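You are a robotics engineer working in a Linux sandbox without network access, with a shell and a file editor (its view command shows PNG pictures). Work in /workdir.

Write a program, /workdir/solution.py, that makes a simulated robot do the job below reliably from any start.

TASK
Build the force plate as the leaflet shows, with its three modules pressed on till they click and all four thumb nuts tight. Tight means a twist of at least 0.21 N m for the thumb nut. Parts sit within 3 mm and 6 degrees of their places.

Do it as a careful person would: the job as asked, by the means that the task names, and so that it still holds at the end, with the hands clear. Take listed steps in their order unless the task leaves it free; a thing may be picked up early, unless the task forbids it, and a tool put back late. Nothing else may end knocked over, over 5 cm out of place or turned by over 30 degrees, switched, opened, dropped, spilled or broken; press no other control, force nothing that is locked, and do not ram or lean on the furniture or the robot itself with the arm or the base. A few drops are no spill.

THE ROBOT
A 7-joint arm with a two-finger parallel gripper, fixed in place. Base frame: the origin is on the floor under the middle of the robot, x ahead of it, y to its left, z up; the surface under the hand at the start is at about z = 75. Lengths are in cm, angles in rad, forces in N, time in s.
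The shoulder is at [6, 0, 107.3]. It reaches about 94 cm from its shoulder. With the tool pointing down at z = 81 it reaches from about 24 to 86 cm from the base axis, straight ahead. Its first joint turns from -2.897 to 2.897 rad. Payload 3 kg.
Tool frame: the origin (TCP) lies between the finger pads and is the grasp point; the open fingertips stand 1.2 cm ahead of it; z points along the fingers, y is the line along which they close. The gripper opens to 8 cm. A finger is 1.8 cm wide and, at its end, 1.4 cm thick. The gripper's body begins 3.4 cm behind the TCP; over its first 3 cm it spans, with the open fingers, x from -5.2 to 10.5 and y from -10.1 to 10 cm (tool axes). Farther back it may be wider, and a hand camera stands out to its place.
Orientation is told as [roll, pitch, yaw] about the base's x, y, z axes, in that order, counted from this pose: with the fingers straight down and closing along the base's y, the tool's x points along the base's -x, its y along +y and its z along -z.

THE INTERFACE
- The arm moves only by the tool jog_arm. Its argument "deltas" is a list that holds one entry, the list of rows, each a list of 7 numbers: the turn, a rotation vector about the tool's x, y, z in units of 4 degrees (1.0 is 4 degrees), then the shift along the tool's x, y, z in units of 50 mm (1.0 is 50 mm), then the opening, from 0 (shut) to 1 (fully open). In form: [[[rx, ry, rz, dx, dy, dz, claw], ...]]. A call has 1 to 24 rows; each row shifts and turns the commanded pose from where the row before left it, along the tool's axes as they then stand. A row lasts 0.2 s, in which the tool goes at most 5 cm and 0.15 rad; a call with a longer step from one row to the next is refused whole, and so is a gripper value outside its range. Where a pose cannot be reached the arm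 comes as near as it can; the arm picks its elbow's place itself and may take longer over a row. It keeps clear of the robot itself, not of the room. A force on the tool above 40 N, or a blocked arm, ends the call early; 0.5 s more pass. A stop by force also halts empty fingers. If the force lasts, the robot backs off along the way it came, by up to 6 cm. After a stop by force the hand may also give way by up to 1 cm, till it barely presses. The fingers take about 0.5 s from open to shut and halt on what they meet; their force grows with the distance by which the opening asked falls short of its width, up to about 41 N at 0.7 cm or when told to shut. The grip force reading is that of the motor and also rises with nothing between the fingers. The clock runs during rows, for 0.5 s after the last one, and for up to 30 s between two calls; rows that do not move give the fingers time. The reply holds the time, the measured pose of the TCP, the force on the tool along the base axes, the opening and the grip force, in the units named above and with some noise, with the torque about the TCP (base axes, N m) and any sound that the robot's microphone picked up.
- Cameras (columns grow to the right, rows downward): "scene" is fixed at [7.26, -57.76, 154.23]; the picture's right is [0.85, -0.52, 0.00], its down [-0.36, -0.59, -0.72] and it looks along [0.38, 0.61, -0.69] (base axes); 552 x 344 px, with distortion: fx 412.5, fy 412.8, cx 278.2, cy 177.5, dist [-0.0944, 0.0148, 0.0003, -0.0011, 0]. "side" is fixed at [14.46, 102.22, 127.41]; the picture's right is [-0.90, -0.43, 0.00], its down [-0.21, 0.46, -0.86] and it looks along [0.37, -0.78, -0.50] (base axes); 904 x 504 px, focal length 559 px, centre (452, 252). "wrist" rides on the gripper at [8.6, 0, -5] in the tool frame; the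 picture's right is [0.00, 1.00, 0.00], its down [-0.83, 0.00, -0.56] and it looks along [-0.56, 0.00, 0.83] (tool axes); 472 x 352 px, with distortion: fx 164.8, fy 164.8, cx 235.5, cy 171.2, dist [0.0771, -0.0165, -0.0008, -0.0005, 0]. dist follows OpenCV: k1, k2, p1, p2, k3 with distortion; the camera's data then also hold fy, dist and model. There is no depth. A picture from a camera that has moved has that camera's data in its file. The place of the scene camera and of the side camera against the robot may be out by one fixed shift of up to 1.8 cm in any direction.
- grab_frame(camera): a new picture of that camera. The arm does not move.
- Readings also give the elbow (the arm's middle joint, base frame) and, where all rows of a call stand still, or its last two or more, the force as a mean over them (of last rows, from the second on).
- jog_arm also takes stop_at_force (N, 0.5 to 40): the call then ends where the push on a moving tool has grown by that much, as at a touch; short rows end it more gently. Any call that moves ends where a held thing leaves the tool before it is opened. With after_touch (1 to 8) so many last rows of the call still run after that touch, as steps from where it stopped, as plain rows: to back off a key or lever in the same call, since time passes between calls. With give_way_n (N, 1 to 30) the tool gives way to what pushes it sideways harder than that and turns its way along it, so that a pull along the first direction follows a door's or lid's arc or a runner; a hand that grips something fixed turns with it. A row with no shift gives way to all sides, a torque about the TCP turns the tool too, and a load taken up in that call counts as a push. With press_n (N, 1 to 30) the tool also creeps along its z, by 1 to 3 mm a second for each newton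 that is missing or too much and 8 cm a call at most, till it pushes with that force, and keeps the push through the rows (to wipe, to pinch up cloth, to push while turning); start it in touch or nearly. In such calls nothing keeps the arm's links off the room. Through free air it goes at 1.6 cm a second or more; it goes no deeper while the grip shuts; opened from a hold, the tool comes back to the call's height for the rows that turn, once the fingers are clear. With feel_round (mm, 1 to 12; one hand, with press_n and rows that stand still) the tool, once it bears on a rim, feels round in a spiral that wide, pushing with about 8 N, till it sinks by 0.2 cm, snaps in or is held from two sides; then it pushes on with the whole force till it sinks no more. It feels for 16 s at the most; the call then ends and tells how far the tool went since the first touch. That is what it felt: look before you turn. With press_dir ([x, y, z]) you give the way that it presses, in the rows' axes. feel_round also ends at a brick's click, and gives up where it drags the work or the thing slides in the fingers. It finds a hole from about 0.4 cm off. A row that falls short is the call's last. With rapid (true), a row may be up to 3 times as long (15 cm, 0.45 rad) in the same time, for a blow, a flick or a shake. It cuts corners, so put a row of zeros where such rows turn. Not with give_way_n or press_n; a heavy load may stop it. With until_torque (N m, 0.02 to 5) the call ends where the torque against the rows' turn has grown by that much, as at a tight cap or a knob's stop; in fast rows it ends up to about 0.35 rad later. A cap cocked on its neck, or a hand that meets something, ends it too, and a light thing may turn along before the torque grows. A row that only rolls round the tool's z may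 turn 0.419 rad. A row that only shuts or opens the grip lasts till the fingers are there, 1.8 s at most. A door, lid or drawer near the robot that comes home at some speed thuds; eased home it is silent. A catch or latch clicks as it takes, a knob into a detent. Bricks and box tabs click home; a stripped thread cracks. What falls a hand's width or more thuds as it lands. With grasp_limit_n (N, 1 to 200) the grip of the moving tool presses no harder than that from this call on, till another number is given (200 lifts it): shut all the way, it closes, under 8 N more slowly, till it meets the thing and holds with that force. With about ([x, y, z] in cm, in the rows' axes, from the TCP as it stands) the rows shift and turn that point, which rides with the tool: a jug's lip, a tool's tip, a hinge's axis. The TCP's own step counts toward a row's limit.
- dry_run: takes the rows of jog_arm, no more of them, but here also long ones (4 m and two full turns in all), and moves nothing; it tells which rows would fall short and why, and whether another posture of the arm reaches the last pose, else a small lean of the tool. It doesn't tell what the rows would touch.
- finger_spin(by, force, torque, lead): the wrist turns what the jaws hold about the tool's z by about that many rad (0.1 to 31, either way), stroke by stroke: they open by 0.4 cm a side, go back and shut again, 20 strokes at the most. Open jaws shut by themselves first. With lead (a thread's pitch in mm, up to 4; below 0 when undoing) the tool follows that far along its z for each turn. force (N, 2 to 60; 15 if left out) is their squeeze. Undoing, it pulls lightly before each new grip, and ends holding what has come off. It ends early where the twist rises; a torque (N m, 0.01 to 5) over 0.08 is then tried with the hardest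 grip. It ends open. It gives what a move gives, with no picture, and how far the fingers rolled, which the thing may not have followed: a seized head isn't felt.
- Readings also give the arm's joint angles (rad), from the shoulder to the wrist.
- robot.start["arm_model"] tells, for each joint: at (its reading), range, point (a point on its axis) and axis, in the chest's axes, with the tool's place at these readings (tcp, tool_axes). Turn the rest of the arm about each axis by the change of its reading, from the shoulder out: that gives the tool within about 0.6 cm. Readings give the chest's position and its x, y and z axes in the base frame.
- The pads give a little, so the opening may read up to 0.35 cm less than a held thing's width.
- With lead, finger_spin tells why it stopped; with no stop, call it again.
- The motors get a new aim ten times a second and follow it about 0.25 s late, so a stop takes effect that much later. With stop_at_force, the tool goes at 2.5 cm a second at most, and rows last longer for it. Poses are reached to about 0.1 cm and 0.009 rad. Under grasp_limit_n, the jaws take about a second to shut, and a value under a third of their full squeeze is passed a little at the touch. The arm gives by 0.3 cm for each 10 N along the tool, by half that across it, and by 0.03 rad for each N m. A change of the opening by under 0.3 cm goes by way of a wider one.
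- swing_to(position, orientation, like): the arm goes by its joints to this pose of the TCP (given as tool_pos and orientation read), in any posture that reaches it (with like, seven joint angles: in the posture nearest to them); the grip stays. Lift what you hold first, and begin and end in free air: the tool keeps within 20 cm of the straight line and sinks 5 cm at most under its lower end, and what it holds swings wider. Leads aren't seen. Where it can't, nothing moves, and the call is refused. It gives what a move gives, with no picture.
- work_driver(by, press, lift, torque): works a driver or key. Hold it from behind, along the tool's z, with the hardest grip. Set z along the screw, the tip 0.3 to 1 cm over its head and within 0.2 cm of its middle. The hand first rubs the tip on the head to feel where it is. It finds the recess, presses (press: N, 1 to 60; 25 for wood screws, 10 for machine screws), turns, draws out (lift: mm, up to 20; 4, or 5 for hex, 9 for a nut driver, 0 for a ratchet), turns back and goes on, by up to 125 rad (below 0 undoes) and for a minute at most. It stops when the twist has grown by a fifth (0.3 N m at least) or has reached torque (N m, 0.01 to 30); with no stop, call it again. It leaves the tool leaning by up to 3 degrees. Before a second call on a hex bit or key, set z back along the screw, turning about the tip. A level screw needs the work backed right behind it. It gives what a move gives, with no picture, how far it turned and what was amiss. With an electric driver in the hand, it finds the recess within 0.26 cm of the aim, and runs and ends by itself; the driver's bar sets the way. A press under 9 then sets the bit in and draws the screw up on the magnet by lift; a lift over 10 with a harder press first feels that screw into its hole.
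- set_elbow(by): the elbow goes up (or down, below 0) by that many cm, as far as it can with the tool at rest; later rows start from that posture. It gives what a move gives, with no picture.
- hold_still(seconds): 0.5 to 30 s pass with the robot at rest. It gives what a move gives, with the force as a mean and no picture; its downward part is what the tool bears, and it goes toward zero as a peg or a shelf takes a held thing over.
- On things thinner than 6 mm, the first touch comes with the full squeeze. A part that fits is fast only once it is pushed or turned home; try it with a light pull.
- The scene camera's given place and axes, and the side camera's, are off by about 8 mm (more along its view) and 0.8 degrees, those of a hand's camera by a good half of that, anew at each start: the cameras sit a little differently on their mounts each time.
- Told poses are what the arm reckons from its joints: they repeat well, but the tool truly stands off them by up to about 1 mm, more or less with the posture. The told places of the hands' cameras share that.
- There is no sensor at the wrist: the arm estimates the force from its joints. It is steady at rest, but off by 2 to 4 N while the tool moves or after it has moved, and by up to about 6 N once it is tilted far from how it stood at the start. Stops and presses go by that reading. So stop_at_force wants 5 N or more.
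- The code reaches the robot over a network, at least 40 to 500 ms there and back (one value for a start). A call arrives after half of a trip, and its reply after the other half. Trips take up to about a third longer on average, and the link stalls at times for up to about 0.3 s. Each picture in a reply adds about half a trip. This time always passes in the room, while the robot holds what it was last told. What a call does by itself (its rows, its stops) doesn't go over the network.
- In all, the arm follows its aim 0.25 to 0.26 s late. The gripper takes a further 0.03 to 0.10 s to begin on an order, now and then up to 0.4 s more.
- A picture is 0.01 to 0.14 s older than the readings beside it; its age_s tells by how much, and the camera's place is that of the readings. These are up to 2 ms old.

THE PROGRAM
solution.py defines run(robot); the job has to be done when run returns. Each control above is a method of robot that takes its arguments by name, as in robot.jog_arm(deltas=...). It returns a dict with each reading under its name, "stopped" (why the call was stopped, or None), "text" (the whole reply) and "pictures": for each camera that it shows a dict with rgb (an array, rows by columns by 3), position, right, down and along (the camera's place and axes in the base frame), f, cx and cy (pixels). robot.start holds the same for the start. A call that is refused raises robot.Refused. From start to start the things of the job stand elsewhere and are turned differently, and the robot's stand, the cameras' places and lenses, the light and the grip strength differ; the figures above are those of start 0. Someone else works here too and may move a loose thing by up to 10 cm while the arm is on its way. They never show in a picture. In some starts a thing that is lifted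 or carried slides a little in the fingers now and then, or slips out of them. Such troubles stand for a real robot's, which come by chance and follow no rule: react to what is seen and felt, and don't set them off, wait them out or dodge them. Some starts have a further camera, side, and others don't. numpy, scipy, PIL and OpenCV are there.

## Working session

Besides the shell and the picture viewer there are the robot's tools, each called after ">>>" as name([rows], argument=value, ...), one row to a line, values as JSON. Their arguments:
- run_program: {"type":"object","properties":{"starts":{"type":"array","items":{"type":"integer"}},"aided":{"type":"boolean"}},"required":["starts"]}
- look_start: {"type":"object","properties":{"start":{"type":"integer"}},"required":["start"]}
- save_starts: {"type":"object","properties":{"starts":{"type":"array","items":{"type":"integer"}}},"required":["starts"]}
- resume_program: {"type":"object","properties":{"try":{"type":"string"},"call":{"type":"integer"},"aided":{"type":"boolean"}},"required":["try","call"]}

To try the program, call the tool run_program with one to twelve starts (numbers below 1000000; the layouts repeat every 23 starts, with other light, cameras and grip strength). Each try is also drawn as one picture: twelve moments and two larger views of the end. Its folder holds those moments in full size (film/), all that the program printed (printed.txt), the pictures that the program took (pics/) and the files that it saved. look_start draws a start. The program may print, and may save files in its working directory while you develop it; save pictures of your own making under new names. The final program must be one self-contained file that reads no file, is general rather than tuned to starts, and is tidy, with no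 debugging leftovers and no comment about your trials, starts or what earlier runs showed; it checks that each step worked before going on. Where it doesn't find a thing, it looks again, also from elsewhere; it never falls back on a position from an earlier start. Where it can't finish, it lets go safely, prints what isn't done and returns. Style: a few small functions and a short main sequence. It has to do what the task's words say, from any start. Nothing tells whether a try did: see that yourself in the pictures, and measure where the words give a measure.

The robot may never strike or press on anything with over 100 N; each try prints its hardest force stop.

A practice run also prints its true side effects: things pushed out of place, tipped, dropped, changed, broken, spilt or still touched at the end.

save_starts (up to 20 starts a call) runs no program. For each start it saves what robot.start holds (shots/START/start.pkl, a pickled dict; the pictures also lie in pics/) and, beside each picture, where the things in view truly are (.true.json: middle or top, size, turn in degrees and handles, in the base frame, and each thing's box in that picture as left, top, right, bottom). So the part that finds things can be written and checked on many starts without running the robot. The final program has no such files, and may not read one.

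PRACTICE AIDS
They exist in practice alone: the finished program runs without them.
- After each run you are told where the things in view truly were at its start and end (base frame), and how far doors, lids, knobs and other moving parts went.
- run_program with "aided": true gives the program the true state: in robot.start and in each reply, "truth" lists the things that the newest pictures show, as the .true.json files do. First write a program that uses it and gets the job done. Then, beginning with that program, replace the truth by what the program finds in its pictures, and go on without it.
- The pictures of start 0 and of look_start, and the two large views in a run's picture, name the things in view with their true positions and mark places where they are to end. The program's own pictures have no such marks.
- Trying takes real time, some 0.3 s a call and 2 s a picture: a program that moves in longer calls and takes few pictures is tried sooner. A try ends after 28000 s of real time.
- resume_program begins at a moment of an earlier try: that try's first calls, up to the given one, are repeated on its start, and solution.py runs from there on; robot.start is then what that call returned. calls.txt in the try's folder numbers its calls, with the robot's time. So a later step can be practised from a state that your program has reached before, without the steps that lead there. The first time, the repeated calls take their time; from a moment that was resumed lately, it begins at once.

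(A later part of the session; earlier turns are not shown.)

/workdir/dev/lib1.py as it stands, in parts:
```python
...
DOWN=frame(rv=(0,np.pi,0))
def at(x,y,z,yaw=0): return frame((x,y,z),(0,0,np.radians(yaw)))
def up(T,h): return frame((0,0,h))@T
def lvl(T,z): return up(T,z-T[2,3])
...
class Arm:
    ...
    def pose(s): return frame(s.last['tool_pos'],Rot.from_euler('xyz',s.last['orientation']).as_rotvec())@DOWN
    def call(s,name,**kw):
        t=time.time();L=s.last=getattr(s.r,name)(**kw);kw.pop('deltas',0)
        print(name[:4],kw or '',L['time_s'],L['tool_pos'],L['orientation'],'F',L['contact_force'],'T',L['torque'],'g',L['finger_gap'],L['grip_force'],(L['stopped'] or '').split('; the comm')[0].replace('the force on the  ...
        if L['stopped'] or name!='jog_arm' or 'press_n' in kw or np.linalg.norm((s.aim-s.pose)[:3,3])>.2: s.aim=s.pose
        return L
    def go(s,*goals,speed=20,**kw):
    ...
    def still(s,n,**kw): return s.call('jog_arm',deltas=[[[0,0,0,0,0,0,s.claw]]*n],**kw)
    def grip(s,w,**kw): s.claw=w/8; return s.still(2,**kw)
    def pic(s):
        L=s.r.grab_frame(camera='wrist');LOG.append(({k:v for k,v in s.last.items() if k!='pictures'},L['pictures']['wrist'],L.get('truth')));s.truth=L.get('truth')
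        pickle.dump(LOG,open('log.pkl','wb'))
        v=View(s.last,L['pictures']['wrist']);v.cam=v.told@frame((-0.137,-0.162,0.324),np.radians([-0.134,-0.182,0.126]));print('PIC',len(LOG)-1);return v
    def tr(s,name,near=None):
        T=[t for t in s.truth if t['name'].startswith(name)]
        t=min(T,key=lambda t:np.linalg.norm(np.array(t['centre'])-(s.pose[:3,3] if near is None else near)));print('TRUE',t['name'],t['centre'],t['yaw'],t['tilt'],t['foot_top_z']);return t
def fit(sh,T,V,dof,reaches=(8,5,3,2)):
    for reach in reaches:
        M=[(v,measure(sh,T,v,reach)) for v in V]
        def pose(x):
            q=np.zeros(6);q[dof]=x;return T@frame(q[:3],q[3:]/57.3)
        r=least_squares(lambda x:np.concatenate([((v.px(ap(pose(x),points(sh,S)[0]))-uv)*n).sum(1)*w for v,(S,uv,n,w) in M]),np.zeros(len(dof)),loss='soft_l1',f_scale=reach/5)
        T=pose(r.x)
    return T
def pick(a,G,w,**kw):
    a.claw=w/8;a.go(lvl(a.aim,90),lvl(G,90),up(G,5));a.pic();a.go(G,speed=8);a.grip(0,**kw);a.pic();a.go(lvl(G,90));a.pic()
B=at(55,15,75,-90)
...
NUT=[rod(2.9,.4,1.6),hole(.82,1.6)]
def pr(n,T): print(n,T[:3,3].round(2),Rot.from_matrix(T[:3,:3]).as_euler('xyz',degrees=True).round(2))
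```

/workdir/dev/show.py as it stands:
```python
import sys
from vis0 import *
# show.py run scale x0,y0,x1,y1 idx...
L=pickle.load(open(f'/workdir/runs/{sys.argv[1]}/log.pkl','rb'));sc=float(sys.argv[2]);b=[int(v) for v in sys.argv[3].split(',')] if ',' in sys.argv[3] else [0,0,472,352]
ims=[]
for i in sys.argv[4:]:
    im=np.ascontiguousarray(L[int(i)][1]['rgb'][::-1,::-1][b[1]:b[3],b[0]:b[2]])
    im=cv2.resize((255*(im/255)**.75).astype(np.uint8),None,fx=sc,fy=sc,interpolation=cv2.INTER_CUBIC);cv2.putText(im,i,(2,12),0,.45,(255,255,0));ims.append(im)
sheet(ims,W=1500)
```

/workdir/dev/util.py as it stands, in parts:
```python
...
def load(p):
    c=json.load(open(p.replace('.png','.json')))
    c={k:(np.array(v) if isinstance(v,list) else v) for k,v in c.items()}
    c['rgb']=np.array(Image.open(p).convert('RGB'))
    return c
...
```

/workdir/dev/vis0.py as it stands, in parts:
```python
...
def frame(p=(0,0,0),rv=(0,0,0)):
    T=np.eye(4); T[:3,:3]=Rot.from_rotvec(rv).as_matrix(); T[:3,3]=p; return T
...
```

```bash
cd /workdir; D=$(ls -d runs/* | tail -1); echo $D; grep -v "^\.\.\." $D/printed.txt | cut -c1-520; tail -2 runs/006_start0/calls.txt
```

```text
runs/007_start0
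fing {'by': 6.28, 'force': 20, 'torque': 0.3, 'lead': 1.25} 220.2 [52.78, 4.48, 81.02] [-0.009, -0.021, -0.008] F [-0.1, 1.3, 3.2] T [-0.1, 0.08, -0.01] g 4.49 0.1  {'mean force': [0.47, 1.47, 3.24], 'fingers rolled': 6.283, 'strokes': 4} (61s)
PIC 0
nut [52.83  4.48 79.64] [  0.   0. -90.]
[0.342, 0.311, -0.213, 2.499, 0.166, 0.325, -0.009]
time_s: 220.2
tool_pos: [52.78, 4.48, 81.02]
orientation: [-0.009, -0.021, -0.008]
contact_force: [-0.1, 1.3, 3.2]
mean force: [0.47, 1.47, 3.24]
torque: [-0.1, 0.08, -0.01]
finger_gap: 4.49
grip_force: 0.1
joint angles: [0.342, 0.311, -0.213, 2.499, 0.166, 0.325, -0.009]
elbow: [22.89, 4.19, 134.9]
chest position: [-0.01, 0.02, 107.3]
chest axes: [[1.0, 0.0, 0.0], [0.0, 1.0, 0.0], [0.0, 0.0, 1.0]]
stops so far: 1, the hardest at 40 N
fingers rolled: 6.283
strokes: 4
fing {'by': 6.28, 'force': 20, 'torque': 0.3, 'lead': 1.25} 249.2 [52.75, 4.5, 80.89] [-0.016, -0.028, -0.009] F [1.4, -0.3, 0.9] T [-0.02, 0.22, 0.08] g 4.49 0.0  {'mean force': [1.36, -0.35, 1.53], 'fingers rolled': 6.283, 'strokes': 4} (65s)
PIC 1
nut [52.89  4.45 79.49] [  0.   0. -90.]
[0.333, 0.312, -0.206, 2.505, 0.141, 0.309, 0.012]
fing {'by': 6.28, 'force': 20, 'torque': 0.3, 'lead': 1.25} 278.6 [52.79, 4.35, 80.82] [-0.016, -0.019, -0.012] F [0.2, 1.3, 1.3] T [-0.33, 0.08, -0.02] g 4.49 0.1  {'mean force': [-0.07, 1.75, 1.65], 'fingers rolled': 6.283, 'strokes': 4} (64s)
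PIC 2
nut [52.77  4.48 79.43] [  0.   0. -90.]
[0.314, 0.314, -0.192, 2.498, 0.129, 0.319, 0.021]
fing {'by': 6.28, 'force': 20, 'torque': 0.3, 'lead': 1.25} 307.5 [52.72, 4.51, 80.7] [-0.032, -0.021, -0.004] F [0.7, 1.2, 2.7] T [-0.37, 0.14, 0.07] g 4.49 0.0  {'mean force': [0.74, 1.61, 2.78], 'fingers rolled': 6.283, 'strokes': 4} (74s)
PIC 3
nut [52.79  4.46 79.29] [  0.   0. -90.]
[0.347, 0.319, -0.218, 2.499, 0.112, 0.318, 0.038]
fing {'by': 6.28, 'force': 20, 'torque': 0.3, 'lead': 1.25} 336.6 [52.73, 4.52, 80.67] [-0.042, -0.023, -0.014] F [1.8, -0.2, 2.7] T [-0.11, 0.24, 0.06] g 4.49 0.0  {'mean force': [1.23, 0.29, 2.6], 'fingers rolled': 6.283, 'strokes': 4} (81s)
PIC 4
nut [52.74  4.5  79.18] [  0.   0. -90.]
[0.386, 0.323, -0.251, 2.498, 0.112, 0.316, 0.054]
fing {'by': 6.28, 'force': 20, 'torque': 0.3, 'lead': 1.25} 365.4 [52.73, 4.54, 80.69] [-0.061, -0.019, -0.014] F [-2.2, 1.2, 1.8] T [-0.37, -0.16, 0.07] g 4.49 0.1  {'mean force': [-1.33, 1.81, 1.72], 'fingers rolled': 6.283, 'strokes': 4} (79s)
PIC 5
nut [52.74  4.48 79.05] [  0.   0. -90.]
[0.431, 0.326, -0.291, 2.496, 0.093, 0.325, 0.08]
fing {'by': 6.28, 'force': 20, 'torque': 0.3, 'lead': 1.25} 408.6 [52.7, 4.55, 80.75] [-0.052, -0.031, -0.215] F [-1.0, 1.1, 1.0] T [-0.13, -0.07, 0.21] g 4.49 0.1  {'mean force': [-0.46, 1.13, 1.39], 'fingers rolled': 6.283, 'strokes': 5} (63s)
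PIC 6
nut [52.77  4.49 79.03] [  0.   0. -90.]
[0.499, 0.333, -0.351, 2.496, 0.162, 0.328, 0.229]
jog_  410.7 [52.72, 4.55, 85.82] [-0.056, -0.035, -0.215] F [1.0, 0.8, 1.3] T [-0.24, 0.12, -0.06] g 0.0 31.5   (1s)
PIC 7
nut [52.54  4.47 79.16] [  0.   0. -90.]
131 191.8 s jog_arm
132 192.1 s grab_frame
```

```bash
cd /workdir; cat >> dev/lib1.py <<'EOF'
def roll(a,by,claw,lead=0,step=.41,**kw):
    n=int(np.ceil(abs(by)/step));pre=[[0,0,0,0,0,0,claw]] if claw!=a.claw else [];a.claw=claw
    a.aim=a.aim@frame((0,0,lead*by),(0,0,by))
    return a.call('jog_arm',deltas=[pre+[[0,0,float(by/n/np.radians(4)),0,0,float(lead*by/n/5),claw]]*n],**kw)
EOF
cat dev/vis0.py dev/lib1.py > solution.py; cat >> solution.py <<'EOF'
def run(robot):
    a=Arm(robot)
    N=B@at(10.5,-2.2,4.8);lead=.125/6.283
    L=roll(a,1.8,0,lead,until_torque=.25)
    for k in range(9):
        roll(a,-5.236,3.7/8)
        L=roll(a,5.236,0,lead,until_torque=.25)
        v=a.pic();N=fit(NUT,N,[v],[0,1,2],(4,3,2));pr('nut',N);print(L['joint angles'])
        if L['stopped']: break
    a.still(3)
    print('.'*1500)
EOF
```

```text
(no output)
```

>>> resume_program(try="006_start0", call=132, aided=true)

```text
start 0: the program ran to its end; ended at 253 s after 23 calls; force stops 0; side effects: force nut0 is still touched; picture: runs/008_start0/film.png
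truly, at the start (base frame, cm): force plate base middle [55.0, 15.0, 77.6], turned -90.0 degrees; load ring middle [38.4, 26.0, 76.1], turned 18.0 degrees; load ring middle [80.0, -16.0, 76.1], turned -154.0 degrees; load ring middle [52.9, -25.6, 76.1], turned 19.0 degrees; load ring middle [46.0, -3.2, 76.1], turned 159.0 degrees; deck plate middle [62.2, 59.3, 77.6], turned -171.0 degrees; fence peg middle [69.3, -32.6, 76.8], turned -155.0 degrees; fence peg middle [57.4, -15.1, 76.8], turned -173.0 degrees; fence peg middle [68.7, 26.2, 76.8], turned 63.0 degrees; fence peg middle [70.1, 2.8, 76.8], turned 33.0 degrees; vibration sensor middle [73.3, -19.3, 77.1], turned -149.0 degrees; vibration sensor middle [77.9, -25.0, 77.1], turned -26.0 degrees; backing board middle [42.0, 60.8, 75.6], turned -57.0 degrees; pine test piece middle [47.5, 39.2, 77.2], turned -48.0 degrees; amplifier module middle [37.6, -1.6, 75.9], turned 19.0 degrees; battery module middle [37.7, 6.6, 76.5], turned 21.0 degrees
truly, at the end (base frame, cm): force plate base middle [55.0, 15.0, 77.6], turned -90.0 degrees; load ring middle [52.8, 25.5, 77.3], turned 17.0 degrees; load ring middle [61.2, 25.4, 77.3], turned -95.0 degrees; load ring middle [61.2, 4.5, 77.3], turned 18.0 degrees; load ring middle [52.8, 4.5, 77.3], turned 160.0 degrees; deck plate middle [57.0, 15.0, 80.0], turned 90.0 degrees; fence peg middle [69.3, -32.6, 76.8], turned -155.0 degrees; fence peg middle [57.4, -15.1, 76.8], turned -173.0 degrees; fence peg middle [68.7, 26.2, 76.8], turned 63.0 degrees; fence peg middle [70.1, 2.8, 76.8], turned 33.0 degrees; vibration sensor middle [73.3, -19.3, 77.1], turned -149.0 degrees; vibration sensor middle [77.9, -25.0, 77.1], turned -26.0 degrees; backing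 board middle [42.0, 60.8, 75.6], turned -57.0 degrees; pine test piece middle [47.5, 39.2, 77.2], turned -48.0 degrees; battery module middle [37.7, 6.6, 76.5], turned 21.0 degrees; radio module middle [41.4, -19.2, 76.3], turned 178.0 degrees
(19s)
PIC 4
nut [52.72  4.37 79.2 ] [  0.   0. -90.]
[0.649, 0.37, -0.478, 2.47, 0.468, 0.372, 1.566]
jog_  240.8 [52.75, 4.59, 80.37] [0.007, 0.014, -2.841] F [0.2, 0.4, 1.6] T [-0.15, 0.12, 0.15] g 3.66 0.2   (6s)
jog_ {'until_torque': 0.25} 244.6 [52.78, 4.52, 80.31] [0.007, 0.002, -1.808] F [0.8, 0.0, 0.9] T [0.12, 0.29, 0.05] g 2.86 40.9   (22s)
PIC 5
nut [52.71  4.41 79.1 ] [  0.   0. -90.]
[0.649, 0.375, -0.476, 2.47, 0.483, 0.367, 1.557]
jog_  248.9 [52.8, 4.47, 80.28] [0.009, 0.01, -2.84] F [1.5, -0.8, 0.8] T [0.11, 0.44, 0.14] g 3.66 0.0   (7s)
jog_ {'until_torque': 0.25} 251.2 [52.76, 4.53, 80.23] [-0.002, 0.01, 2.522] F [1.3, -0.4, 2.1] T [-0.03, 0.2, 0.14] g 2.86 40.4 stopped in row 4: the torque grew by the amount asked  (11s)
PIC 6
nut [52.7   4.56 79.11] [  0.   0. -90.]
[-0.264, 0.346, 0.307, 2.482, -0.33, 0.337, -2.183]
jog_  253.1 [52.76, 4.53, 80.23] [-0.002, 0.01, 2.522] F [1.6, -0.1, 1.1] T [-0.11, 0.17, 0.16] g 2.86 40.9  {'mean force': [1.86, -0.7, 1.72]} (7s)
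............................................................................................................................................................................................................................................................................................................................................................................................................................................................................................................................................................................................................................................................................................................................................................................................................................................................................................................................................................................................................................................................................................................................................................................................................................................................................................................................................................................................................................................................................................................................................................
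```

```bash
cd /workdir; D=$(ls -d runs/* | tail -1); echo $D; grep -v "^\.\.\." $D/printed.txt | cut -c1-420; tail -1 $D/calls.txt
```

```text
runs/008_start0
jog_ {'until_torque': 0.25} 194.0 [52.78, 4.58, 81.08] [0.007, 0.002, -1.814] F [1.5, 5.3, 2.4] T [-0.14, 0.24, 0.11] g 2.86 41.0   (8s)
jog_  198.2 [52.78, 4.5, 81.05] [0.003, 0.012, -2.841] F [-0.3, 1.2, 0.9] T [-0.28, 0.07, -0.02] g 3.66 0.1   (5s)
jog_ {'until_torque': 0.25} 202.0 [52.79, 4.49, 80.94] [0.007, 0.003, -1.808] F [0.2, 3.2, 1.3] T [-0.37, 0.1, 0.2] g 2.86 40.3   (17s)
PIC 0
nut [52.78  4.63 79.73] [  0.   0. -90.]
[0.656, 0.356, -0.489, 2.475, 0.457, 0.379, 1.574]
jog_  206.2 [52.72, 4.51, 80.95] [0.003, 0.011, -2.848] F [1.1, 0.6, 2.4] T [-0.07, 0.16, -0.01] g 3.66 0.1   (5s)
jog_ {'until_torque': 0.25} 212.0 [52.78, 4.44, 80.87] [0.008, 0.002, -1.803] F [2.6, 1.6, 2.8] T [-0.23, 0.23, 0.1] g 2.86 41.4   (26s)
PIC 1
nut [52.72  4.48 79.55] [  0.   0. -90.]
[0.658, 0.36, -0.49, 2.475, 0.461, 0.375, 1.566]
jog_  216.2 [52.72, 4.47, 80.79] [0.007, 0.012, -2.843] F [-0.2, 0.8, 2.6] T [-0.21, 0.12, 0.13] g 3.66 0.1   (4s)
jog_ {'until_torque': 0.25} 220.0 [52.76, 4.42, 80.68] [0.007, 0.002, -1.814] F [0.6, -1.8, 2.7] T [-0.23, 0.22, -0.01] g 2.86 41.4   (16s)
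PIC 2
nut [52.73  4.41 79.42] [  0.   0. -90.]
[0.648, 0.363, -0.48, 2.473, 0.463, 0.374, 1.574]
jog_  224.0 [52.75, 4.62, 80.7] [0.009, 0.011, -2.838] F [1.1, 0.2, 2.9] T [-0.31, 0.07, -0.01] g 3.66 0.1   (5s)
jog_ {'until_torque': 0.25} 228.2 [52.77, 4.47, 80.6] [0.009, 0.0, -1.803] F [2.8, 1.9, 1.4] T [-0.24, 0.57, 0.15] g 2.86 40.9   (16s)
PIC 3
nut [52.71  4.38 79.28] [  0.   0. -90.]
[0.651, 0.367, -0.482, 2.473, 0.466, 0.37, 1.564]
jog_  232.4 [52.79, 4.5, 80.58] [0.007, 0.01, -2.843] F [-1.5, 0.3, 3.5] T [-0.05, -0.04, -0.02] g 3.66 0.1   (5s)
jog_ {'until_torque': 0.25} 236.5 [52.78, 4.51, 80.47] [0.005, 0.0, -1.805] F [1.5, 3.5, 2.6] T [-0.32, 0.45, 0.13] g 2.86 40.8   (19s)
PIC 4
nut [52.72  4.37 79.2 ] [  0.   0. -90.]
[0.649, 0.37, -0.478, 2.47, 0.468, 0.372, 1.566]
jog_  240.8 [52.75, 4.59, 80.37] [0.007, 0.014, -2.841] F [0.2, 0.4, 1.6] T [-0.15, 0.12, 0.15] g 3.66 0.2   (6s)
jog_ {'until_torque': 0.25} 244.6 [52.78, 4.52, 80.31] [0.007, 0.002, -1.808] F [0.8, 0.0, 0.9] T [0.12, 0.29, 0.05] g 2.86 40.9   (22s)
PIC 5
nut [52.71  4.41 79.1 ] [  0.   0. -90.]
[0.649, 0.375, -0.476, 2.47, 0.483, 0.367, 1.557]
jog_  248.9 [52.8, 4.47, 80.28] [0.009, 0.01, -2.84] F [1.5, -0.8, 0.8] T [0.11, 0.44, 0.14] g 3.66 0.0   (7s)
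jog_ {'until_torque': 0.25} 251.2 [52.76, 4.53, 80.23] [-0.002, 0.01, 2.522] F [1.3, -0.4, 2.1] T [-0.03, 0.2, 0.14] g 2.86 40.4 stopped in row 4: the torque grew by the amount asked  (11s)
PIC 6
nut [52.7   4.56 79.11] [  0.   0. -90.]
[-0.264, 0.346, 0.307, 2.482, -0.33, 0.337, -2.183]
jog_  253.1 [52.76, 4.53, 80.23] [-0.002, 0.01, 2.522] F [1.6, -0.1, 1.1] T [-0.11, 0.17, 0.16] g 2.86 40.9  {'mean force': [1.86, -0.7, 1.72]} (7s)
155 253.1 s jog_arm
```

```bash
cd /workdir
cat dev/vis0.py dev/lib1.py > solution.py; cat >> solution.py <<'EOF'
def put(a,name,G,h,w,press=8):
    a.go(lvl(a.aim,93),lvl(G,93),up(G,h+3));a.pic();a.tr(name);a.go(up(G,h+.4));a.go(up(G,-.2),speed=1,stop_at_force=5);a.pic();a.tr(name)
    if a.pose[2,3]>G[2,3]+.2:
        a.still(10,press_n=press,feel_round=4);a.pic();a.tr(name)
    a.grip(w);a.go(up(a.aim,7));a.pic();a.tr(name)
def run(robot):
    a=Arm(robot)
    lead=.125/6.283
    L=roll(a,1.8,0,lead,until_torque=.25)
    for k in range(9):
        roll(a,-5.236,3.7/8)
        L=roll(a,5.236,[2.75/8,2.6/8,0][k%3] if k<5 else 0,lead,until_torque=.15)
        if L['stopped']: break
    for k in range(14):
        L=roll(a,.03 if k<8 else .1,0)
        if 'heard' in L: break
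    roll(a,-1,3.7/8);a.go(lvl(a.aim,90));a.go(at(52,0,90,90)@DOWN)
    print('SENSOR')
    pick(a,at(73.3,-19.3,78.3,0)@DOWN,4)
    put(a,'vib',B@at(-10.5,2,2.8+3.3,90)@DOWN,1.2,2.8)
    for p,q in [((57.4,-15.1),(3.6,-1.05)),((69.3,-32.6),(-3.6+.15,5.05))]:
        print('PEG')
        pick(a,at(*p,77.9,0)@DOWN,4)
        put(a,'fence',B@at(*q,2.7+2.9,180)@DOWN,1.3,2.6)
    print('BOARD')
    pick(a,at(42,60.8,76.35,123)@DOWN,6.5)
    put(a,'back',B@at(0,2,4+1.35,180)@DOWN,2.6,5.4)
    print('PINE')
    pick(a,at(47.5,39.2,78.2,132)@DOWN,6.5)
    put(a,'pine',B@at(0,2,5.2+3.2,180)@DOWN,1.4,5.4)
    print('BATTERY')
    pick(a,at(37.7,6.6,77.2,111)@DOWN,7)
    put(a,'batt',B@at(-4.2,-7.4,1.2+2.2,90)@DOWN,.8,6.2,15)
    pick(a,at(41.4,-19.2,77,88)@DOWN,6)
    print('.'*1500)
EOF
```

```text
(no output)
```

>>> resume_program(try="006_start0", call=132, aided=true)

```text
start 0: the program ran to its end; ended at 377 s after 125 calls; force stops 0; side effects: force radio is still touched; picture: runs/009_start0/film.png
truly, at the start (base frame, cm): force plate base middle [55.0, 15.0, 77.6], turned -90.0 degrees; load ring middle [38.4, 26.0, 76.1], turned 18.0 degrees; load ring middle [80.0, -16.0, 76.1], turned -154.0 degrees; load ring middle [52.9, -25.6, 76.1], turned 19.0 degrees; load ring middle [46.0, -3.2, 76.1], turned 159.0 degrees; deck plate middle [62.2, 59.3, 77.6], turned -171.0 degrees; fence peg middle [69.3, -32.6, 76.8], turned -155.0 degrees; fence peg middle [57.4, -15.1, 76.8], turned -173.0 degrees; fence peg middle [68.7, 26.2, 76.8], turned 63.0 degrees; fence peg middle [70.1, 2.8, 76.8], turned 33.0 degrees; vibration sensor middle [73.3, -19.3, 77.1], turned -149.0 degrees; vibration sensor middle [77.9, -25.0, 77.1],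 turned -26.0 degrees; backing board middle [42.0, 60.8, 75.6], turned -57.0 degrees; pine test piece middle [47.5, 39.2, 77.2], turned -48.0 degrees; amplifier module middle [37.6, -1.6, 75.9], turned 19.0 degrees; battery module middle [37.7, 6.6, 76.5], turned 21.0 degrees
truly, at the end (base frame, cm): force plate base middle [55.0, 15.0, 77.6], turned -90.0 degrees; load ring middle [52.8, 25.5, 77.3], turned 16.0 degrees; load ring middle [61.2, 25.4, 77.3], turned -94.0 degrees; load ring middle [61.2, 4.5, 77.3], turned 18.0 degrees; load ring middle [52.8, 4.5, 77.3], turned 160.0 degrees; deck plate middle [57.0, 15.1, 80.0], turned 90.0 degrees; fence peg middle [53.9, 11.5, 79.5], turned -83.0 degrees; fence peg middle [68.7, 26.2, 76.8], turned 63.0 degrees; fence peg middle [70.1, 2.8, 76.8], turned 33.0 degrees; vibration sensor middle [56.9, 25.5, 79.9], turned -150.0 degrees; vibration sensor middle [77.9, -25.0, 77.1], turned -26.0 degrees; backing board middle [57.0, 15.1, 79.6], turned -90.0 degrees; pine test piece middle [57.1, 15.0, 82.4], turned -90.0 degrees; battery module middle [47.6, 19.2, 77.7], turned -90.0 degrees; radio module middle [41.3, -19.2, 89.3], turned 178.0 degrees; thumb nut middle [52.8, 4.5, 80.4], turned 174.0 degrees
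.06], 'the tool went since the first touch': [0.01, -0.02, -0.5], 'heard': 'snap'} (17s)
PIC 38
TRUE battery module [47.6, 19.2, 77.7] -90.0 0 [76.2, 79.2]
jog_  365.3 [47.62, 19.18, 78.41] [0.004, 0.007, -0.002] F [-0.6, 1.7, 2.9] T [-0.33, -0.03, 0.25] g 6.15 0.1  {'mean force': [-0.21, 2.2, 3.07]} (4s)
jog_  366.6 [47.66, 19.2, 85.38] [0.004, 0.007, -0.002] F [0.5, 0.5, 3.7] T [-0.29, 0.01, 0.05] g 6.15 0.1   (1s)
PIC 39
TRUE battery module [47.6, 19.2, 77.7] -90.0 0 [76.2, 79.2]
jog_  371.0 [41.33, -19.23, 81.99] [0.0, 0.0, 1.538] F [-0.7, 0.4, 2.8] T [-0.1, 0.08, 0.09] g 5.96 0.1   (2s)
PIC 40
jog_  373.0 [41.4, -19.17, 76.95] [0.002, 0.0, 1.538] F [-0.4, -0.7, 2.5] T [-0.14, 0.02, 0.12] g 5.96 0.0   (1s)
jog_  374.4 [41.38, -19.18, 76.96] [0.0, 0.0, 1.538] F [-0.7, -1.2, 3.9] T [-0.07, 0.03, 0.17] g 3.34 41.5  {'mean force': [-0.34, -1.27, 3.79]} (1s)
PIC 41
jog_  376.5 [41.28, -19.19, 89.99] [0.002, 0.0, 1.538] F [-0.1, 2.3, 1.7] T [-0.44, 0.11, 0.06] g 3.34 40.9   (3s)
PIC 42
.........................................................................................................................................................................................................................................................................................................................................................................................................................................................................................................................................................................................................................................................................................................................................................................................................................................................................................................................................................................................................................................................................................................................................................................................................................................................................................................................................................................................................................................................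...................................................................................................
```

```bash
cd /workdir; D=$(ls -d runs/* | tail -1); echo $D; sed -n '1,/SENSOR/p' $D/printed.txt | grep -v "g 3.6" | cut -c1-200 | sed 's/F \[[^]]*\]//; s/jog_ //' ; sed -n '/SENSOR/,$p' $D/printed.txt | grep -E "^[A-OQ-Z]|PEG|PINE|\{" | sed -E "s/ T \[[^]]*\]//; s/jog_ //; s/'mean force': \[[^]]*\],?//; s/the tool went since the first touch/went/" | cut -c1-260; tail -1 $D/calls.txt
```

```text
runs/009_start0
{'until_torque': 0.25} 194.0 [52.78, 4.58, 81.08] [0.007, 0.002, -1.814]  T [-0.14, 0.24, 0.11] g 2.86 41.0   (10s)
{'until_torque': 0.15} 202.4 [52.76, 4.5, 80.96] [0.0, -0.016, -0.061]  T [-0.02, 0.03, 0.13] g 2.9 4.6 stopped in row 11: the torque grew by the amount asked  (18s)
 203.6 [52.76, 4.5, 80.96] [0.0, -0.015, -0.087]  T [-0.24, 0.15, 0.08] g 2.86 40.0   (6s)
 204.6 [52.76, 4.5, 80.96] [0.0, -0.016, -0.117]  T [-0.32, 0.19, 0.02] g 2.86 40.4   (4s)
 205.5 [52.76, 4.5, 80.96] [0.0, -0.016, -0.149]  T [-0.27, -0.14, 0.14] g 2.86 40.3   (4s)
 206.5 [52.76, 4.5, 80.96] [0.0, -0.016, -0.178]  T [-0.09, 0.34, 0.13] g 2.86 40.4   (4s)
 207.5 [52.76, 4.5, 80.96] [0.0, -0.016, -0.211]  T [-0.29, 0.04, 0.25] g 2.86 40.3   (4s)
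 208.4 [52.76, 4.5, 80.96] [0.0, -0.016, -0.238]  T [-0.11, 0.27, 0.15] g 2.86 40.2   (4s)
 209.4 [52.76, 4.51, 80.96] [0.0, -0.016, -0.269]  T [-0.35, 0.24, 0.1] g 2.86 40.2   (4s)
 210.5 [52.76, 4.51, 80.96] [0.0, -0.015, -0.301]  T [-0.31, 0.34, 0.2] g 2.86 40.0   (4s)
 211.5 [52.76, 4.51, 80.96] [0.002, -0.016, -0.4]  T [-0.38, 0.19, 0.15] g 2.86 40.1   (4s)
 212.5 [52.76, 4.51, 80.95] [0.004, -0.016, -0.499]  T [-0.12, 0.23, 0.21] g 2.86 40.3   (4s)
 213.4 [52.76, 4.51, 80.95] [0.005, -0.016, -0.602]  T [-0.12, -0.01, 0.03] g 2.86 40.6   (5s)
 214.4 [52.76, 4.51, 80.95] [0.007, -0.016, -0.7]  T [-0.42, 0.21, 0.24] g 2.86 40.2   (5s)
 215.4 [52.77, 4.51, 80.94] [0.007, -0.014, -0.794]  T [-0.47, 0.07, 0.13] g 2.86 40.3   (4s)
 216.4 [52.77, 4.52, 80.94] [0.007, -0.014, -0.899]  T [-0.47, 0.28, 0.09] g 2.86 40.4   (5s)
SENSOR
SENSOR
 229.7 [73.39, -19.3, 78.3] [-0.003, -0.002, 0.005] F [0.2, 1.0, 1.1] g 1.62 41.0  {} (1s)
TRUE vibration sensor [56.8, 25.5, 84.1] -150.0 0 [82.0, 86.2]
{'stop_at_force': 5} 238.8 [56.95, 25.44, 82.31] [0.0, 0.002, 0.005] F [0.8, -0.5, 3.1] g 1.62 41.3 stopped in row 4: FORCE  (3s)
TRUE vibration sensor [56.8, 25.5, 81.1] -150.0 0 [79.0, 83.2]
{'press_n': 8, 'feel_round': 4} 242.4 [57.03, 25.45, 81.09] [0.0, -0.002, 0.004] F [1.2, 1.6, 1.9] g 1.62 40.7 stopped in row 10: it sank and bears again, or is held from two sides { 'went': [0.05, -0.01, -1.19]} (17s)
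TRUE vibration sensor [56.9, 25.5, 79.9] -150.0 0 [77.8, 82.0]
 244.0 [57.03, 25.44, 81.09] [0.0, -0.002, 0.004] F [1.0, 0.8, 1.3] g 2.82 0.1  {} (3s)
TRUE vibration sensor [56.9, 25.5, 79.9] -150.0 0 [77.8, 82.0]
PEG
 252.5 [57.42, -15.11, 77.9] [0.001, -0.002, 0.004] F [2.7, -1.0, 2.2] g 1.27 41.4  {} (1s)
TRUE fence peg [54.0, 11.2, 83.8] -83.0 0 [82.0, 85.7]
{'stop_at_force': 5} 262.1 [54.01, 11.39, 81.72] [0.0, -0.002, 1.569] F [-0.9, 0.5, 2.2] g 1.27 40.5 stopped in row 5: FORCE  (5s)
TRUE fence peg [54.0, 11.3, 80.7] -83.0 0 [78.8, 82.5]
{'press_n': 8, 'feel_round': 4} 269.3 [53.78, 11.56, 80.59] [-0.012, -0.002, 1.565] F [1.1, 1.1, 3.6] g 1.27 40.9 stopped in row 10: it sank and bears again, or is held from two sides { 'went': [-0.23, 0.17, 0.01]} (39s)
TRUE fence peg [53.8, 11.5, 79.6] -83.0 1 [77.7, 81.4]
 271.1 [53.78, 11.56, 80.59] [-0.012, -0.002, 1.565] F [0.1, 1.4, 3.4] g 2.67 0.0  {} (4s)
TRUE fence peg [53.8, 11.5, 79.5] -83.0 0 [77.7, 81.4]
PEG
 279.9 [69.28, -32.54, 77.94] [0.002, -0.002, 0.0] F [1.3, 1.1, 2.3] g 1.27 41.3  {} (1s)
TRUE fence peg [60.1, 18.5, 83.9] -66.0 0 [82.0, 85.7]
{'stop_at_force': 5} 289.9 [60.05, 18.53, 81.82] [0.005, -0.002, 1.569] F [0.5, 1.6, 1.4] g 1.27 40.9 stopped in row 5: FORCE  (4s)
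TRUE fence peg [60.1, 18.6, 80.7] -66.0 0 [78.9, 82.6]
{'press_n': 8, 'feel_round': 4} 297.8 [59.98, 18.7, 80.63] [0.002, 0.009, 1.567] F [-0.3, -1.7, 2.4] g 1.27 41.0 stopped in row 10: it sank and bears again, or is held from two sides { 'went': [-0.05, 0.22, 0.01]} (49s)
TRUE fence peg [60.0, 18.7, 79.6] -66.0 1 [77.7, 81.4]
 299.4 [59.97, 18.7, 80.63] [0.002, 0.009, 1.567] F [0.9, -1.0, 1.5] g 2.58 0.1  {} (3s)
TRUE fence peg [60.0, 18.7, 79.5] -66.0 0 [77.7, 81.4]
BOARD
 308.9 [42.0, 60.81, 76.4] [-0.002, -0.002, 2.147] F [1.3, 0.1, 2.5] g 4.3 41.6  {} (2s)
TRUE backing board [57.0, 15.0, 85.1] -90.0 0 [84.5, 85.7]
{'stop_at_force': 5} 320.8 [57.0, 15.03, 80.41] [-0.002, 0.0, 1.571] F [2.0, 0.9, 2.8] g 4.3 41.1 stopped in row 17: FORCE  (6s)
TRUE backing board [57.0, 15.0, 79.6] -90.0 0 [79.0, 80.2]
 322.6 [57.0, 15.03, 80.41] [-0.002, 0.0, 1.571] F [0.7, 0.5, 3.4] g 5.4 0.0  {} (4s)
TRUE backing board [57.0, 15.0, 79.6] -90.0 0 [79.0, 80.2]
PINE
 330.3 [47.49, 39.18, 78.27] [0.0, -0.005, 2.302] F [0.1, 1.3, 3.7] g 4.37 41.3  {} (1s)
TRUE pine test piece [57.1, 15.0, 86.7] -90.0 0 [84.5, 89.0]
{'stop_at_force': 5} 339.7 [57.05, 15.01, 83.49] [0.0, -0.004, 1.573] F [-0.8, 2.0, 2.5] g 4.37 40.9 stopped in row 10: FORCE  (6s)
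TRUE pine test piece [57.1, 15.0, 82.4] -90.0 0 [80.2, 84.6]
 341.3 [56.99, 15.03, 83.46] [0.0, -0.004, 1.573] F [-0.3, 1.2, 2.1] g 5.37 0.0  {} (3s)
TRUE pine test piece [57.1, 15.0, 82.4] -90.0 0 [80.2, 84.6]
BATTERY
 349.3 [37.63, 6.64, 77.22] [0.003, 0.005, 1.936] F [-1.5, -1.0, 3.2] g 5.14 41.1  {} (2s)
TRUE battery module [47.5, 19.2, 81.4] -90.0 0 [79.9, 82.9]
{'stop_at_force': 5} 359.3 [47.64, 19.21, 78.98] [0.004, 0.002, 0.0] F [1.9, 0.0, 2.8] g 5.14 41.2 stopped in row 5: FORCE  (7s)
TRUE battery module [47.6, 19.2, 78.3] -90.0 0 [76.8, 79.8]
{'press_n': 15, 'feel_round': 4} 363.4 [47.62, 19.18, 78.41] [0.002, 0.007, -0.002] F [1.1, 1.5, 3.0] g 5.14 41.3 stopped in row 10: it sank and bears again, or is held from two sides { 'went': [0.01, -0.02, -0.5], 'heard': 'snap'} (17s)
TRUE battery module [47.6, 19.2, 77.7] -90.0 0 [76.2, 79.2]
 365.3 [47.62, 19.18, 78.41] [0.004, 0.007, -0.002] F [-0.6, 1.7, 2.9] g 6.15 0.1  {} (4s)
TRUE battery module [47.6, 19.2, 77.7] -90.0 0 [76.2, 79.2]
 374.4 [41.38, -19.18, 76.96] [0.0, 0.0, 1.538] F [-0.7, -1.2, 3.9] g 3.34 41.5  {} (1s)
257 376.8 s grab_frame
```

```bash
cd /workdir/dev; python3 - <<'EOF'
import pickle
L=pickle.load(open('../runs/009_start0/log.pkl','rb'))
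print([t for t in L[-1][2] if t['name'][:3] in('rad','thu')])
EOF
python3 show.py 009_start0 1.5 116,20,356,220 3 6 10 17 20 24 30 36; cd ..
cat dev/vis0.py dev/lib1.py > solution.py; cat >> solution.py <<'EOF'
def run(robot):
    a=Arm(robot)
    lead=.125/6.283
    L=roll(a,1.3,0,lead,until_torque=.3)
    for k in range(9):
        roll(a,-4.712,3.7/8)
        L=roll(a,4.712,0,lead,until_torque=.3)
        if L['stopped'] and k>4: break
    for k in range(16):
        L=roll(a,.02 if k<10 else .1,0);L2=a.still(3)
        if 'heard' in L: break
    roll(a,-1,3.7/8);a.go(lvl(a.aim,90));a.go(at(52,0,90,90)@DOWN)
    print('TILT')
    for p,t in [((57.4,-15.1),15),((69.3,-32.6),35)]:
        G=at(*p,77.9,150)@frame(rv=(0,np.radians(t),0))@DOWN
        pick(a,G,4);a.tr('fence');a.go(up(G,1));a.go(up(G,.03),speed=2);a.grip(3);a.go(up(G,10));a.pic();a.tr('fence')
    a.claw=3/8
    for yaw in (25,115):
        a.go(at(40,20,105,yaw)@DOWN,at(30,68,100,yaw)@DOWN);a.still(1)
        L=robot.grab_frame(camera='side');pickle.dump((a.last,L['pictures']['side']),open(f'side{yaw}.pkl','wb'))
    print('.'*1500)
EOF
```

```text
[{'name': 'radio module', 'centre': [41.3, -19.2, 89.3], 'size': [3.4, 2.6, 2.6], 'yaw': 178.0, 'tilt': 0, 'foot_top_z': [88.0, 90.6]}]
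```

View /tmp/a.png

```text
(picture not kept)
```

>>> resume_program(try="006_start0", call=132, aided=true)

```text
start 0: the program ran to its end; ended at 347 s after 84 calls; force stops 0; side effects: none; picture: runs/010_start0/film.png
truly, at the start (base frame, cm): force plate base middle [55.0, 15.0, 77.6], turned -90.0 degrees; load ring middle [38.4, 26.0, 76.1], turned 18.0 degrees; load ring middle [80.0, -16.0, 76.1], turned -154.0 degrees; load ring middle [52.9, -25.6, 76.1], turned 19.0 degrees; load ring middle [46.0, -3.2, 76.1], turned 159.0 degrees; deck plate middle [62.2, 59.3, 77.6], turned -171.0 degrees; fence peg middle [69.3, -32.6, 76.8], turned -155.0 degrees; fence peg middle [57.4, -15.1, 76.8], turned -173.0 degrees; fence peg middle [68.7, 26.2, 76.8], turned 63.0 degrees; fence peg middle [70.1, 2.8, 76.8], turned 33.0 degrees; vibration sensor middle [73.3, -19.3, 77.1], turned -149.0 degrees; vibration sensor middle [77.9, -25.0, 77.1], turned -26.0 degrees; backing board middle [42.0, 60.8, 75.6], turned -57.0 degrees; pine test piece middle [47.5, 39.2, 77.2], turned -48.0 degrees; amplifier module middle [37.6, -1.6, 75.9], turned 19.0 degrees; battery module middle [37.7, 6.6, 76.5], turned 21.0 degrees
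truly, at the end (base frame, cm): force plate base middle [55.0, 15.0, 77.6], turned -90.0 degrees; load ring middle [52.8, 25.5, 77.3], turned 17.0 degrees; load ring middle [61.2, 4.5, 77.3], turned 18.0 degrees; load ring middle [52.8, 4.4, 77.3], turned 160.0 degrees; deck plate middle [57.1, 15.1, 80.0], turned 90.0 degrees; fence peg middle [69.4, -32.5, 76.8], turned -156.0 degrees; fence peg middle [57.4, -15.0, 76.8], turned -173.0 degrees; fence peg middle [68.7, 26.2, 76.8], turned 63.0 degrees; fence peg middle [70.1, 2.8, 76.8], turned 33.0 degrees; vibration sensor middle [73.3, -19.3, 77.1], turned -149.0 degrees; vibration sensor middle [77.9, -25.0, 77.1], turned -26.0 degrees; backing board middle [42.0, 60.8, 75.6], turned -57.0 degrees; pine test piece middle [47.5, 39.2, 77.2], turned -48.0 degrees; battery module middle [37.7, 6.6, 76.5], turned 21.0 degrees; radio module middle [41.4, -19.2, 76.3], turned 178.0 degrees; thumb nut middle [52.8, 4.5, 79.8], turned 140.0 degrees
[-0.05, 0.45, 0.27] g 2.98 0.1  {'mean force': [0.31, 0.55, 3.8]} (1s)
jog_  328.3 [69.37, -32.5, 87.91] [0.002, 0.607, 2.624] F [0.5, 1.1, 3.2] T [-0.24, 0.45, -0.03] g 2.98 0.1   (1s)
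PIC 7
TRUE fence peg [69.4, -32.5, 76.8] -156.0 0 [75.0, 78.7]
jog_  335.1 [33.71, 49.52, 101.96] [-0.003, 0.003, 0.438] F [-0.9, 2.3, 2.6] T [-0.47, -0.21, 0.1] g 2.98 0.0   (4s)
jog_  336.9 [29.84, 67.91, 99.92] [-0.003, 0.003, 0.438] F [0.6, 1.6, 2.2] T [-0.28, 0.1, 0.11] g 2.98 0.1   (1s)
jog_  337.9 [29.82, 67.91, 100.0] [0.0, 0.002, 0.438] F [-0.1, 1.0, 1.0] T [-0.1, 0.14, 0.13] g 2.98 0.1  {'mean force': [0.31, 1.1, 1.24]} (1s)
jog_  343.9 [31.48, 60.67, 100.92] [0.002, 0.0, 2.009] F [0.1, 0.5, 2.6] T [-0.18, 0.09, -0.07] g 2.98 0.0   (3s)
jog_  345.1 [29.97, 67.91, 100.12] [0.002, 0.0, 2.009] F [0.3, 1.1, 1.3] T [-0.05, 0.02, -0.02] g 2.98 0.0   (1s)
jog_  346.0 [29.94, 67.91, 100.1] [0.0, -0.004, 2.009] F [0.3, 0.9, 1.0] T [-0.14, 0.06, 0.07] g 2.98 0.1  {'mean force': [0.3, 0.83, 1.23]} (1s)
............................................................................................................................................................................................................................................................................................................................................................................................................................................................................................................................................................................................................................................................................................................................................................................................................................................................................................................................................................................................................................................................................................................................................................................................................................................................................................................................................................................................................................................................................................................................................................
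```

```bash
cd /workdir; D=$(ls -d runs/* | tail -1); echo $D; sed -n '1,/TILT/p' $D/printed.txt | grep -v "g 3.6" | sed -E "s/F \[[^]]*\]//; s/jog_ //; s/\{'mean force': \[[^]]*\],?//; s/\{'until_torque': 0.3\}//; s/\[5[^]]*\]//" | cut -c1-150 ; sed -n '/TILT/,$p' $D/printed.txt | grep -E "TRUE|mean" | cut -c1-140
```

```text
runs/010_start0
 193.8  [0.003, -0.003, -1.306]  T [-0.39, 0.26, 0.09] g 2.86 41.0   (9s)
 202.2  [0.004, -0.006, -1.307]  T [-0.28, 0.42, 0.26] g 2.86 40.3   (21s)
 211.4  [0.005, -0.007, -1.305]  T [-0.46, 0.4, 0.08] g 2.86 40.7   (28s)
 218.6  [0.003, -0.009, -1.309]  T [-0.48, 0.46, 0.26] g 2.86 40.9   (15s)
 225.7  [0.004, -0.009, -1.314]  T [-0.39, 0.26, 0.15] g 2.86 41.3   (18s)
 233.1  [0.004, -0.007, -1.306]  T [-0.61, 0.47, 0.19] g 2.86 41.0   (19s)
 240.6  [0.004, -0.007, -1.309]  T [-0.25, 0.5, 0.12] g 2.86 41.1   (21s)
 248.0  [0.001, -0.007, -1.309]  T [-0.32, 0.26, 0.08] g 2.86 41.4   (21s)
 255.7  [-0.002, -0.012, -0.161]  T [-0.35, 0.36, 0.15] g 2.86 41.0 stopped in row 11: the torque grew by the amount asked  (22s)
 256.6  [0.0, -0.012, -0.169]  T [-0.16, 0.11, 0.36] g 2.86 40.4   (2s)
 258.0  [0.0, -0.012, -0.174]  T [0.06, 0.12, 0.07] g 2.86 41.1  } (4s)
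 259.0  [0.0, -0.012, -0.194]  T [-0.06, -0.27, 0.32] g 2.86 41.1   (3s)
 260.4  [0.0, -0.012, -0.199]  T [-0.17, 0.01, 0.19] g 2.86 40.8  } (4s)
 261.3  [0.0, -0.012, -0.208]  T [-0.16, -0.03, 0.33] g 2.86 41.1   (3s)
 262.7  [0.0, -0.012, -0.213]  T [-0.27, -0.07, 0.23] g 2.86 40.6  } (3s)
 263.7  [0.0, -0.012, -0.232]  T [-0.07, -0.12, 0.31] g 2.86 41.2   (3s)
 265.1  [0.0, -0.012, -0.236]  T [-0.31, 0.22, 0.23] g 2.86 41.5  } (4s)
 266.1  [0.0, -0.012, -0.248]  T [0.04, 0.14, 0.51] g 2.86 40.7   (3s)
 267.5  [0.0, -0.012, -0.255]  T [0.1, 0.01, 0.25] g 2.86 41.0  } (4s)
 268.4  [0.0, -0.012, -0.269]  T [-0.23, 0.18, 0.37] g 2.86 40.3   (2s)
 269.8  [0.0, -0.012, -0.274]  T [0.15, -0.02, 0.16] g 2.86 40.8  } (5s)
 270.8  [0.0, -0.012, -0.291]  T [-0.36, 0.17, 0.31] g 2.86 41.3   (3s)
 272.2  [0.0, -0.012, -0.297]  T [-0.33, 0.02, 0.07] g 2.86 40.7  } (4s)
 273.1  [0.0, -0.012, -0.307]  T [-0.14, -0.03, 0.48] g 2.86 40.4   (4s)
 274.5  [0.0, -0.012, -0.313]  T [-0.23, 0.09, 0.08] g 2.86 41.1  } (4s)
 275.5  [0.0, -0.012, -0.328]  T [-0.56, -0.05, 0.38] g 2.86 40.9   (3s)
 276.9  [0.0, -0.012, -0.335]  T [-0.88, 0.2, 0.29] g 2.86 40.8  } (5s)
 277.9  [0.001, -0.012, -0.344]  T [-0.24, -0.13, 0.46] g 2.86 41.4   (3s)
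 279.2  [0.0, -0.012, -0.353]  T [-0.12, 0.13, 0.35] g 2.86 41.0  } (5s)
 280.2  [0.0, -0.012, -0.443]  T [-0.41, 0.29, 0.63] g 2.86 41.3   (3s)
 281.6  [0.0, -0.012, -0.452]  T [-0.17, 0.29, 0.44] g 2.86 41.0  } (3s)
 282.6  [0.0, -0.012, -0.552]  T [-0.2, 0.21, 0.5] g 2.91 40.6   (3s)
 283.9  [0.0, -0.012, -0.557]  T [-0.3, 0.25, 0.34] g 2.91 40.7  } (4s)
 284.9  [0.005, -0.014, -0.647]  T [-0.45, 0.25, 0.25] g 2.94 40.7   (2s)
 286.2  [0.005, -0.012, -0.654]  T [-0.23, 0.26, 0.19] g 2.92 40.7  } (6s)
 287.2  [0.002, -0.014, -0.749]  T [-0.43, 0.08, 0.57] g 2.92 40.9   (4s)
 288.6  [0.002, -0.012, -0.754]  T [-0.34, 0.37, 0.44] g 2.92 41.3  } (3s)
 289.6  [0.005, -0.012, -0.857]  T [-0.29, 0.06, 0.27] g 2.9 40.8   (2s)
 290.9  [0.003, -0.012, -0.861]  T [-0.09, 0.12, 0.09] g 2.9 40.4  } (4s)
 291.9  [0.004, -0.012, -0.953]  T [-0.32, 0.42, 0.15] g 2.86 41.0   (2s)
 293.3  [0.004, -0.012, -0.956]  T [-0.45, 0.28, -0.04] g 2.86 41.6  } (4s)
TILT
jog_  305.8 [57.5, -15.09, 77.88] [0.0, 0.262, 2.622] F [1.4, 1.3, 2.4] T [-0.28, 0.32, 0.21] g 1.29 40.7  {'mean force': [1.29, 1.16, 2.22]
TRUE fence peg [57.3, -15.0, 88.9] -173.0 0 [87.1, 90.8]
jog_  312.4 [57.46, -15.09, 77.95] [0.0, 0.262, 2.622] F [-0.3, 1.5, 1.3] T [-0.28, 0.3, 0.15] g 2.98 0.1  {'mean force': [-0.74, 1.12, 1.15
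TRUE fence peg [57.4, -15.0, 76.8] -173.0 0 [75.0, 78.7]
jog_  320.1 [69.38, -32.55, 77.92] [0.002, 0.609, 2.623] F [-1.0, 1.2, 3.6] T [-0.04, 0.49, 0.19] g 1.27 40.4  {'mean force': [-0.98, 1.32, 
TRUE fence peg [69.4, -32.5, 89.0] -156.0 0 [87.2, 90.9]
jog_  326.9 [69.37, -32.47, 77.98] [0.002, 0.609, 2.623] F [0.3, 0.6, 4.0] T [-0.05, 0.45, 0.27] g 2.98 0.1  {'mean force': [0.31, 0.55, 3.8
TRUE fence peg [69.4, -32.5, 76.8] -156.0 0 [75.0, 78.7]
jog_  337.9 [29.82, 67.91, 100.0] [0.0, 0.002, 0.438] F [-0.1, 1.0, 1.0] T [-0.1, 0.14, 0.13] g 2.98 0.1  {'mean force': [0.31, 1.1, 1.24]} 
jog_  346.0 [29.94, 67.91, 100.1] [0.0, -0.004, 2.009] F [0.3, 0.9, 1.0] T [-0.14, 0.06, 0.07] g 2.98 0.1  {'mean force': [0.3, 0.83, 1.23]}
```

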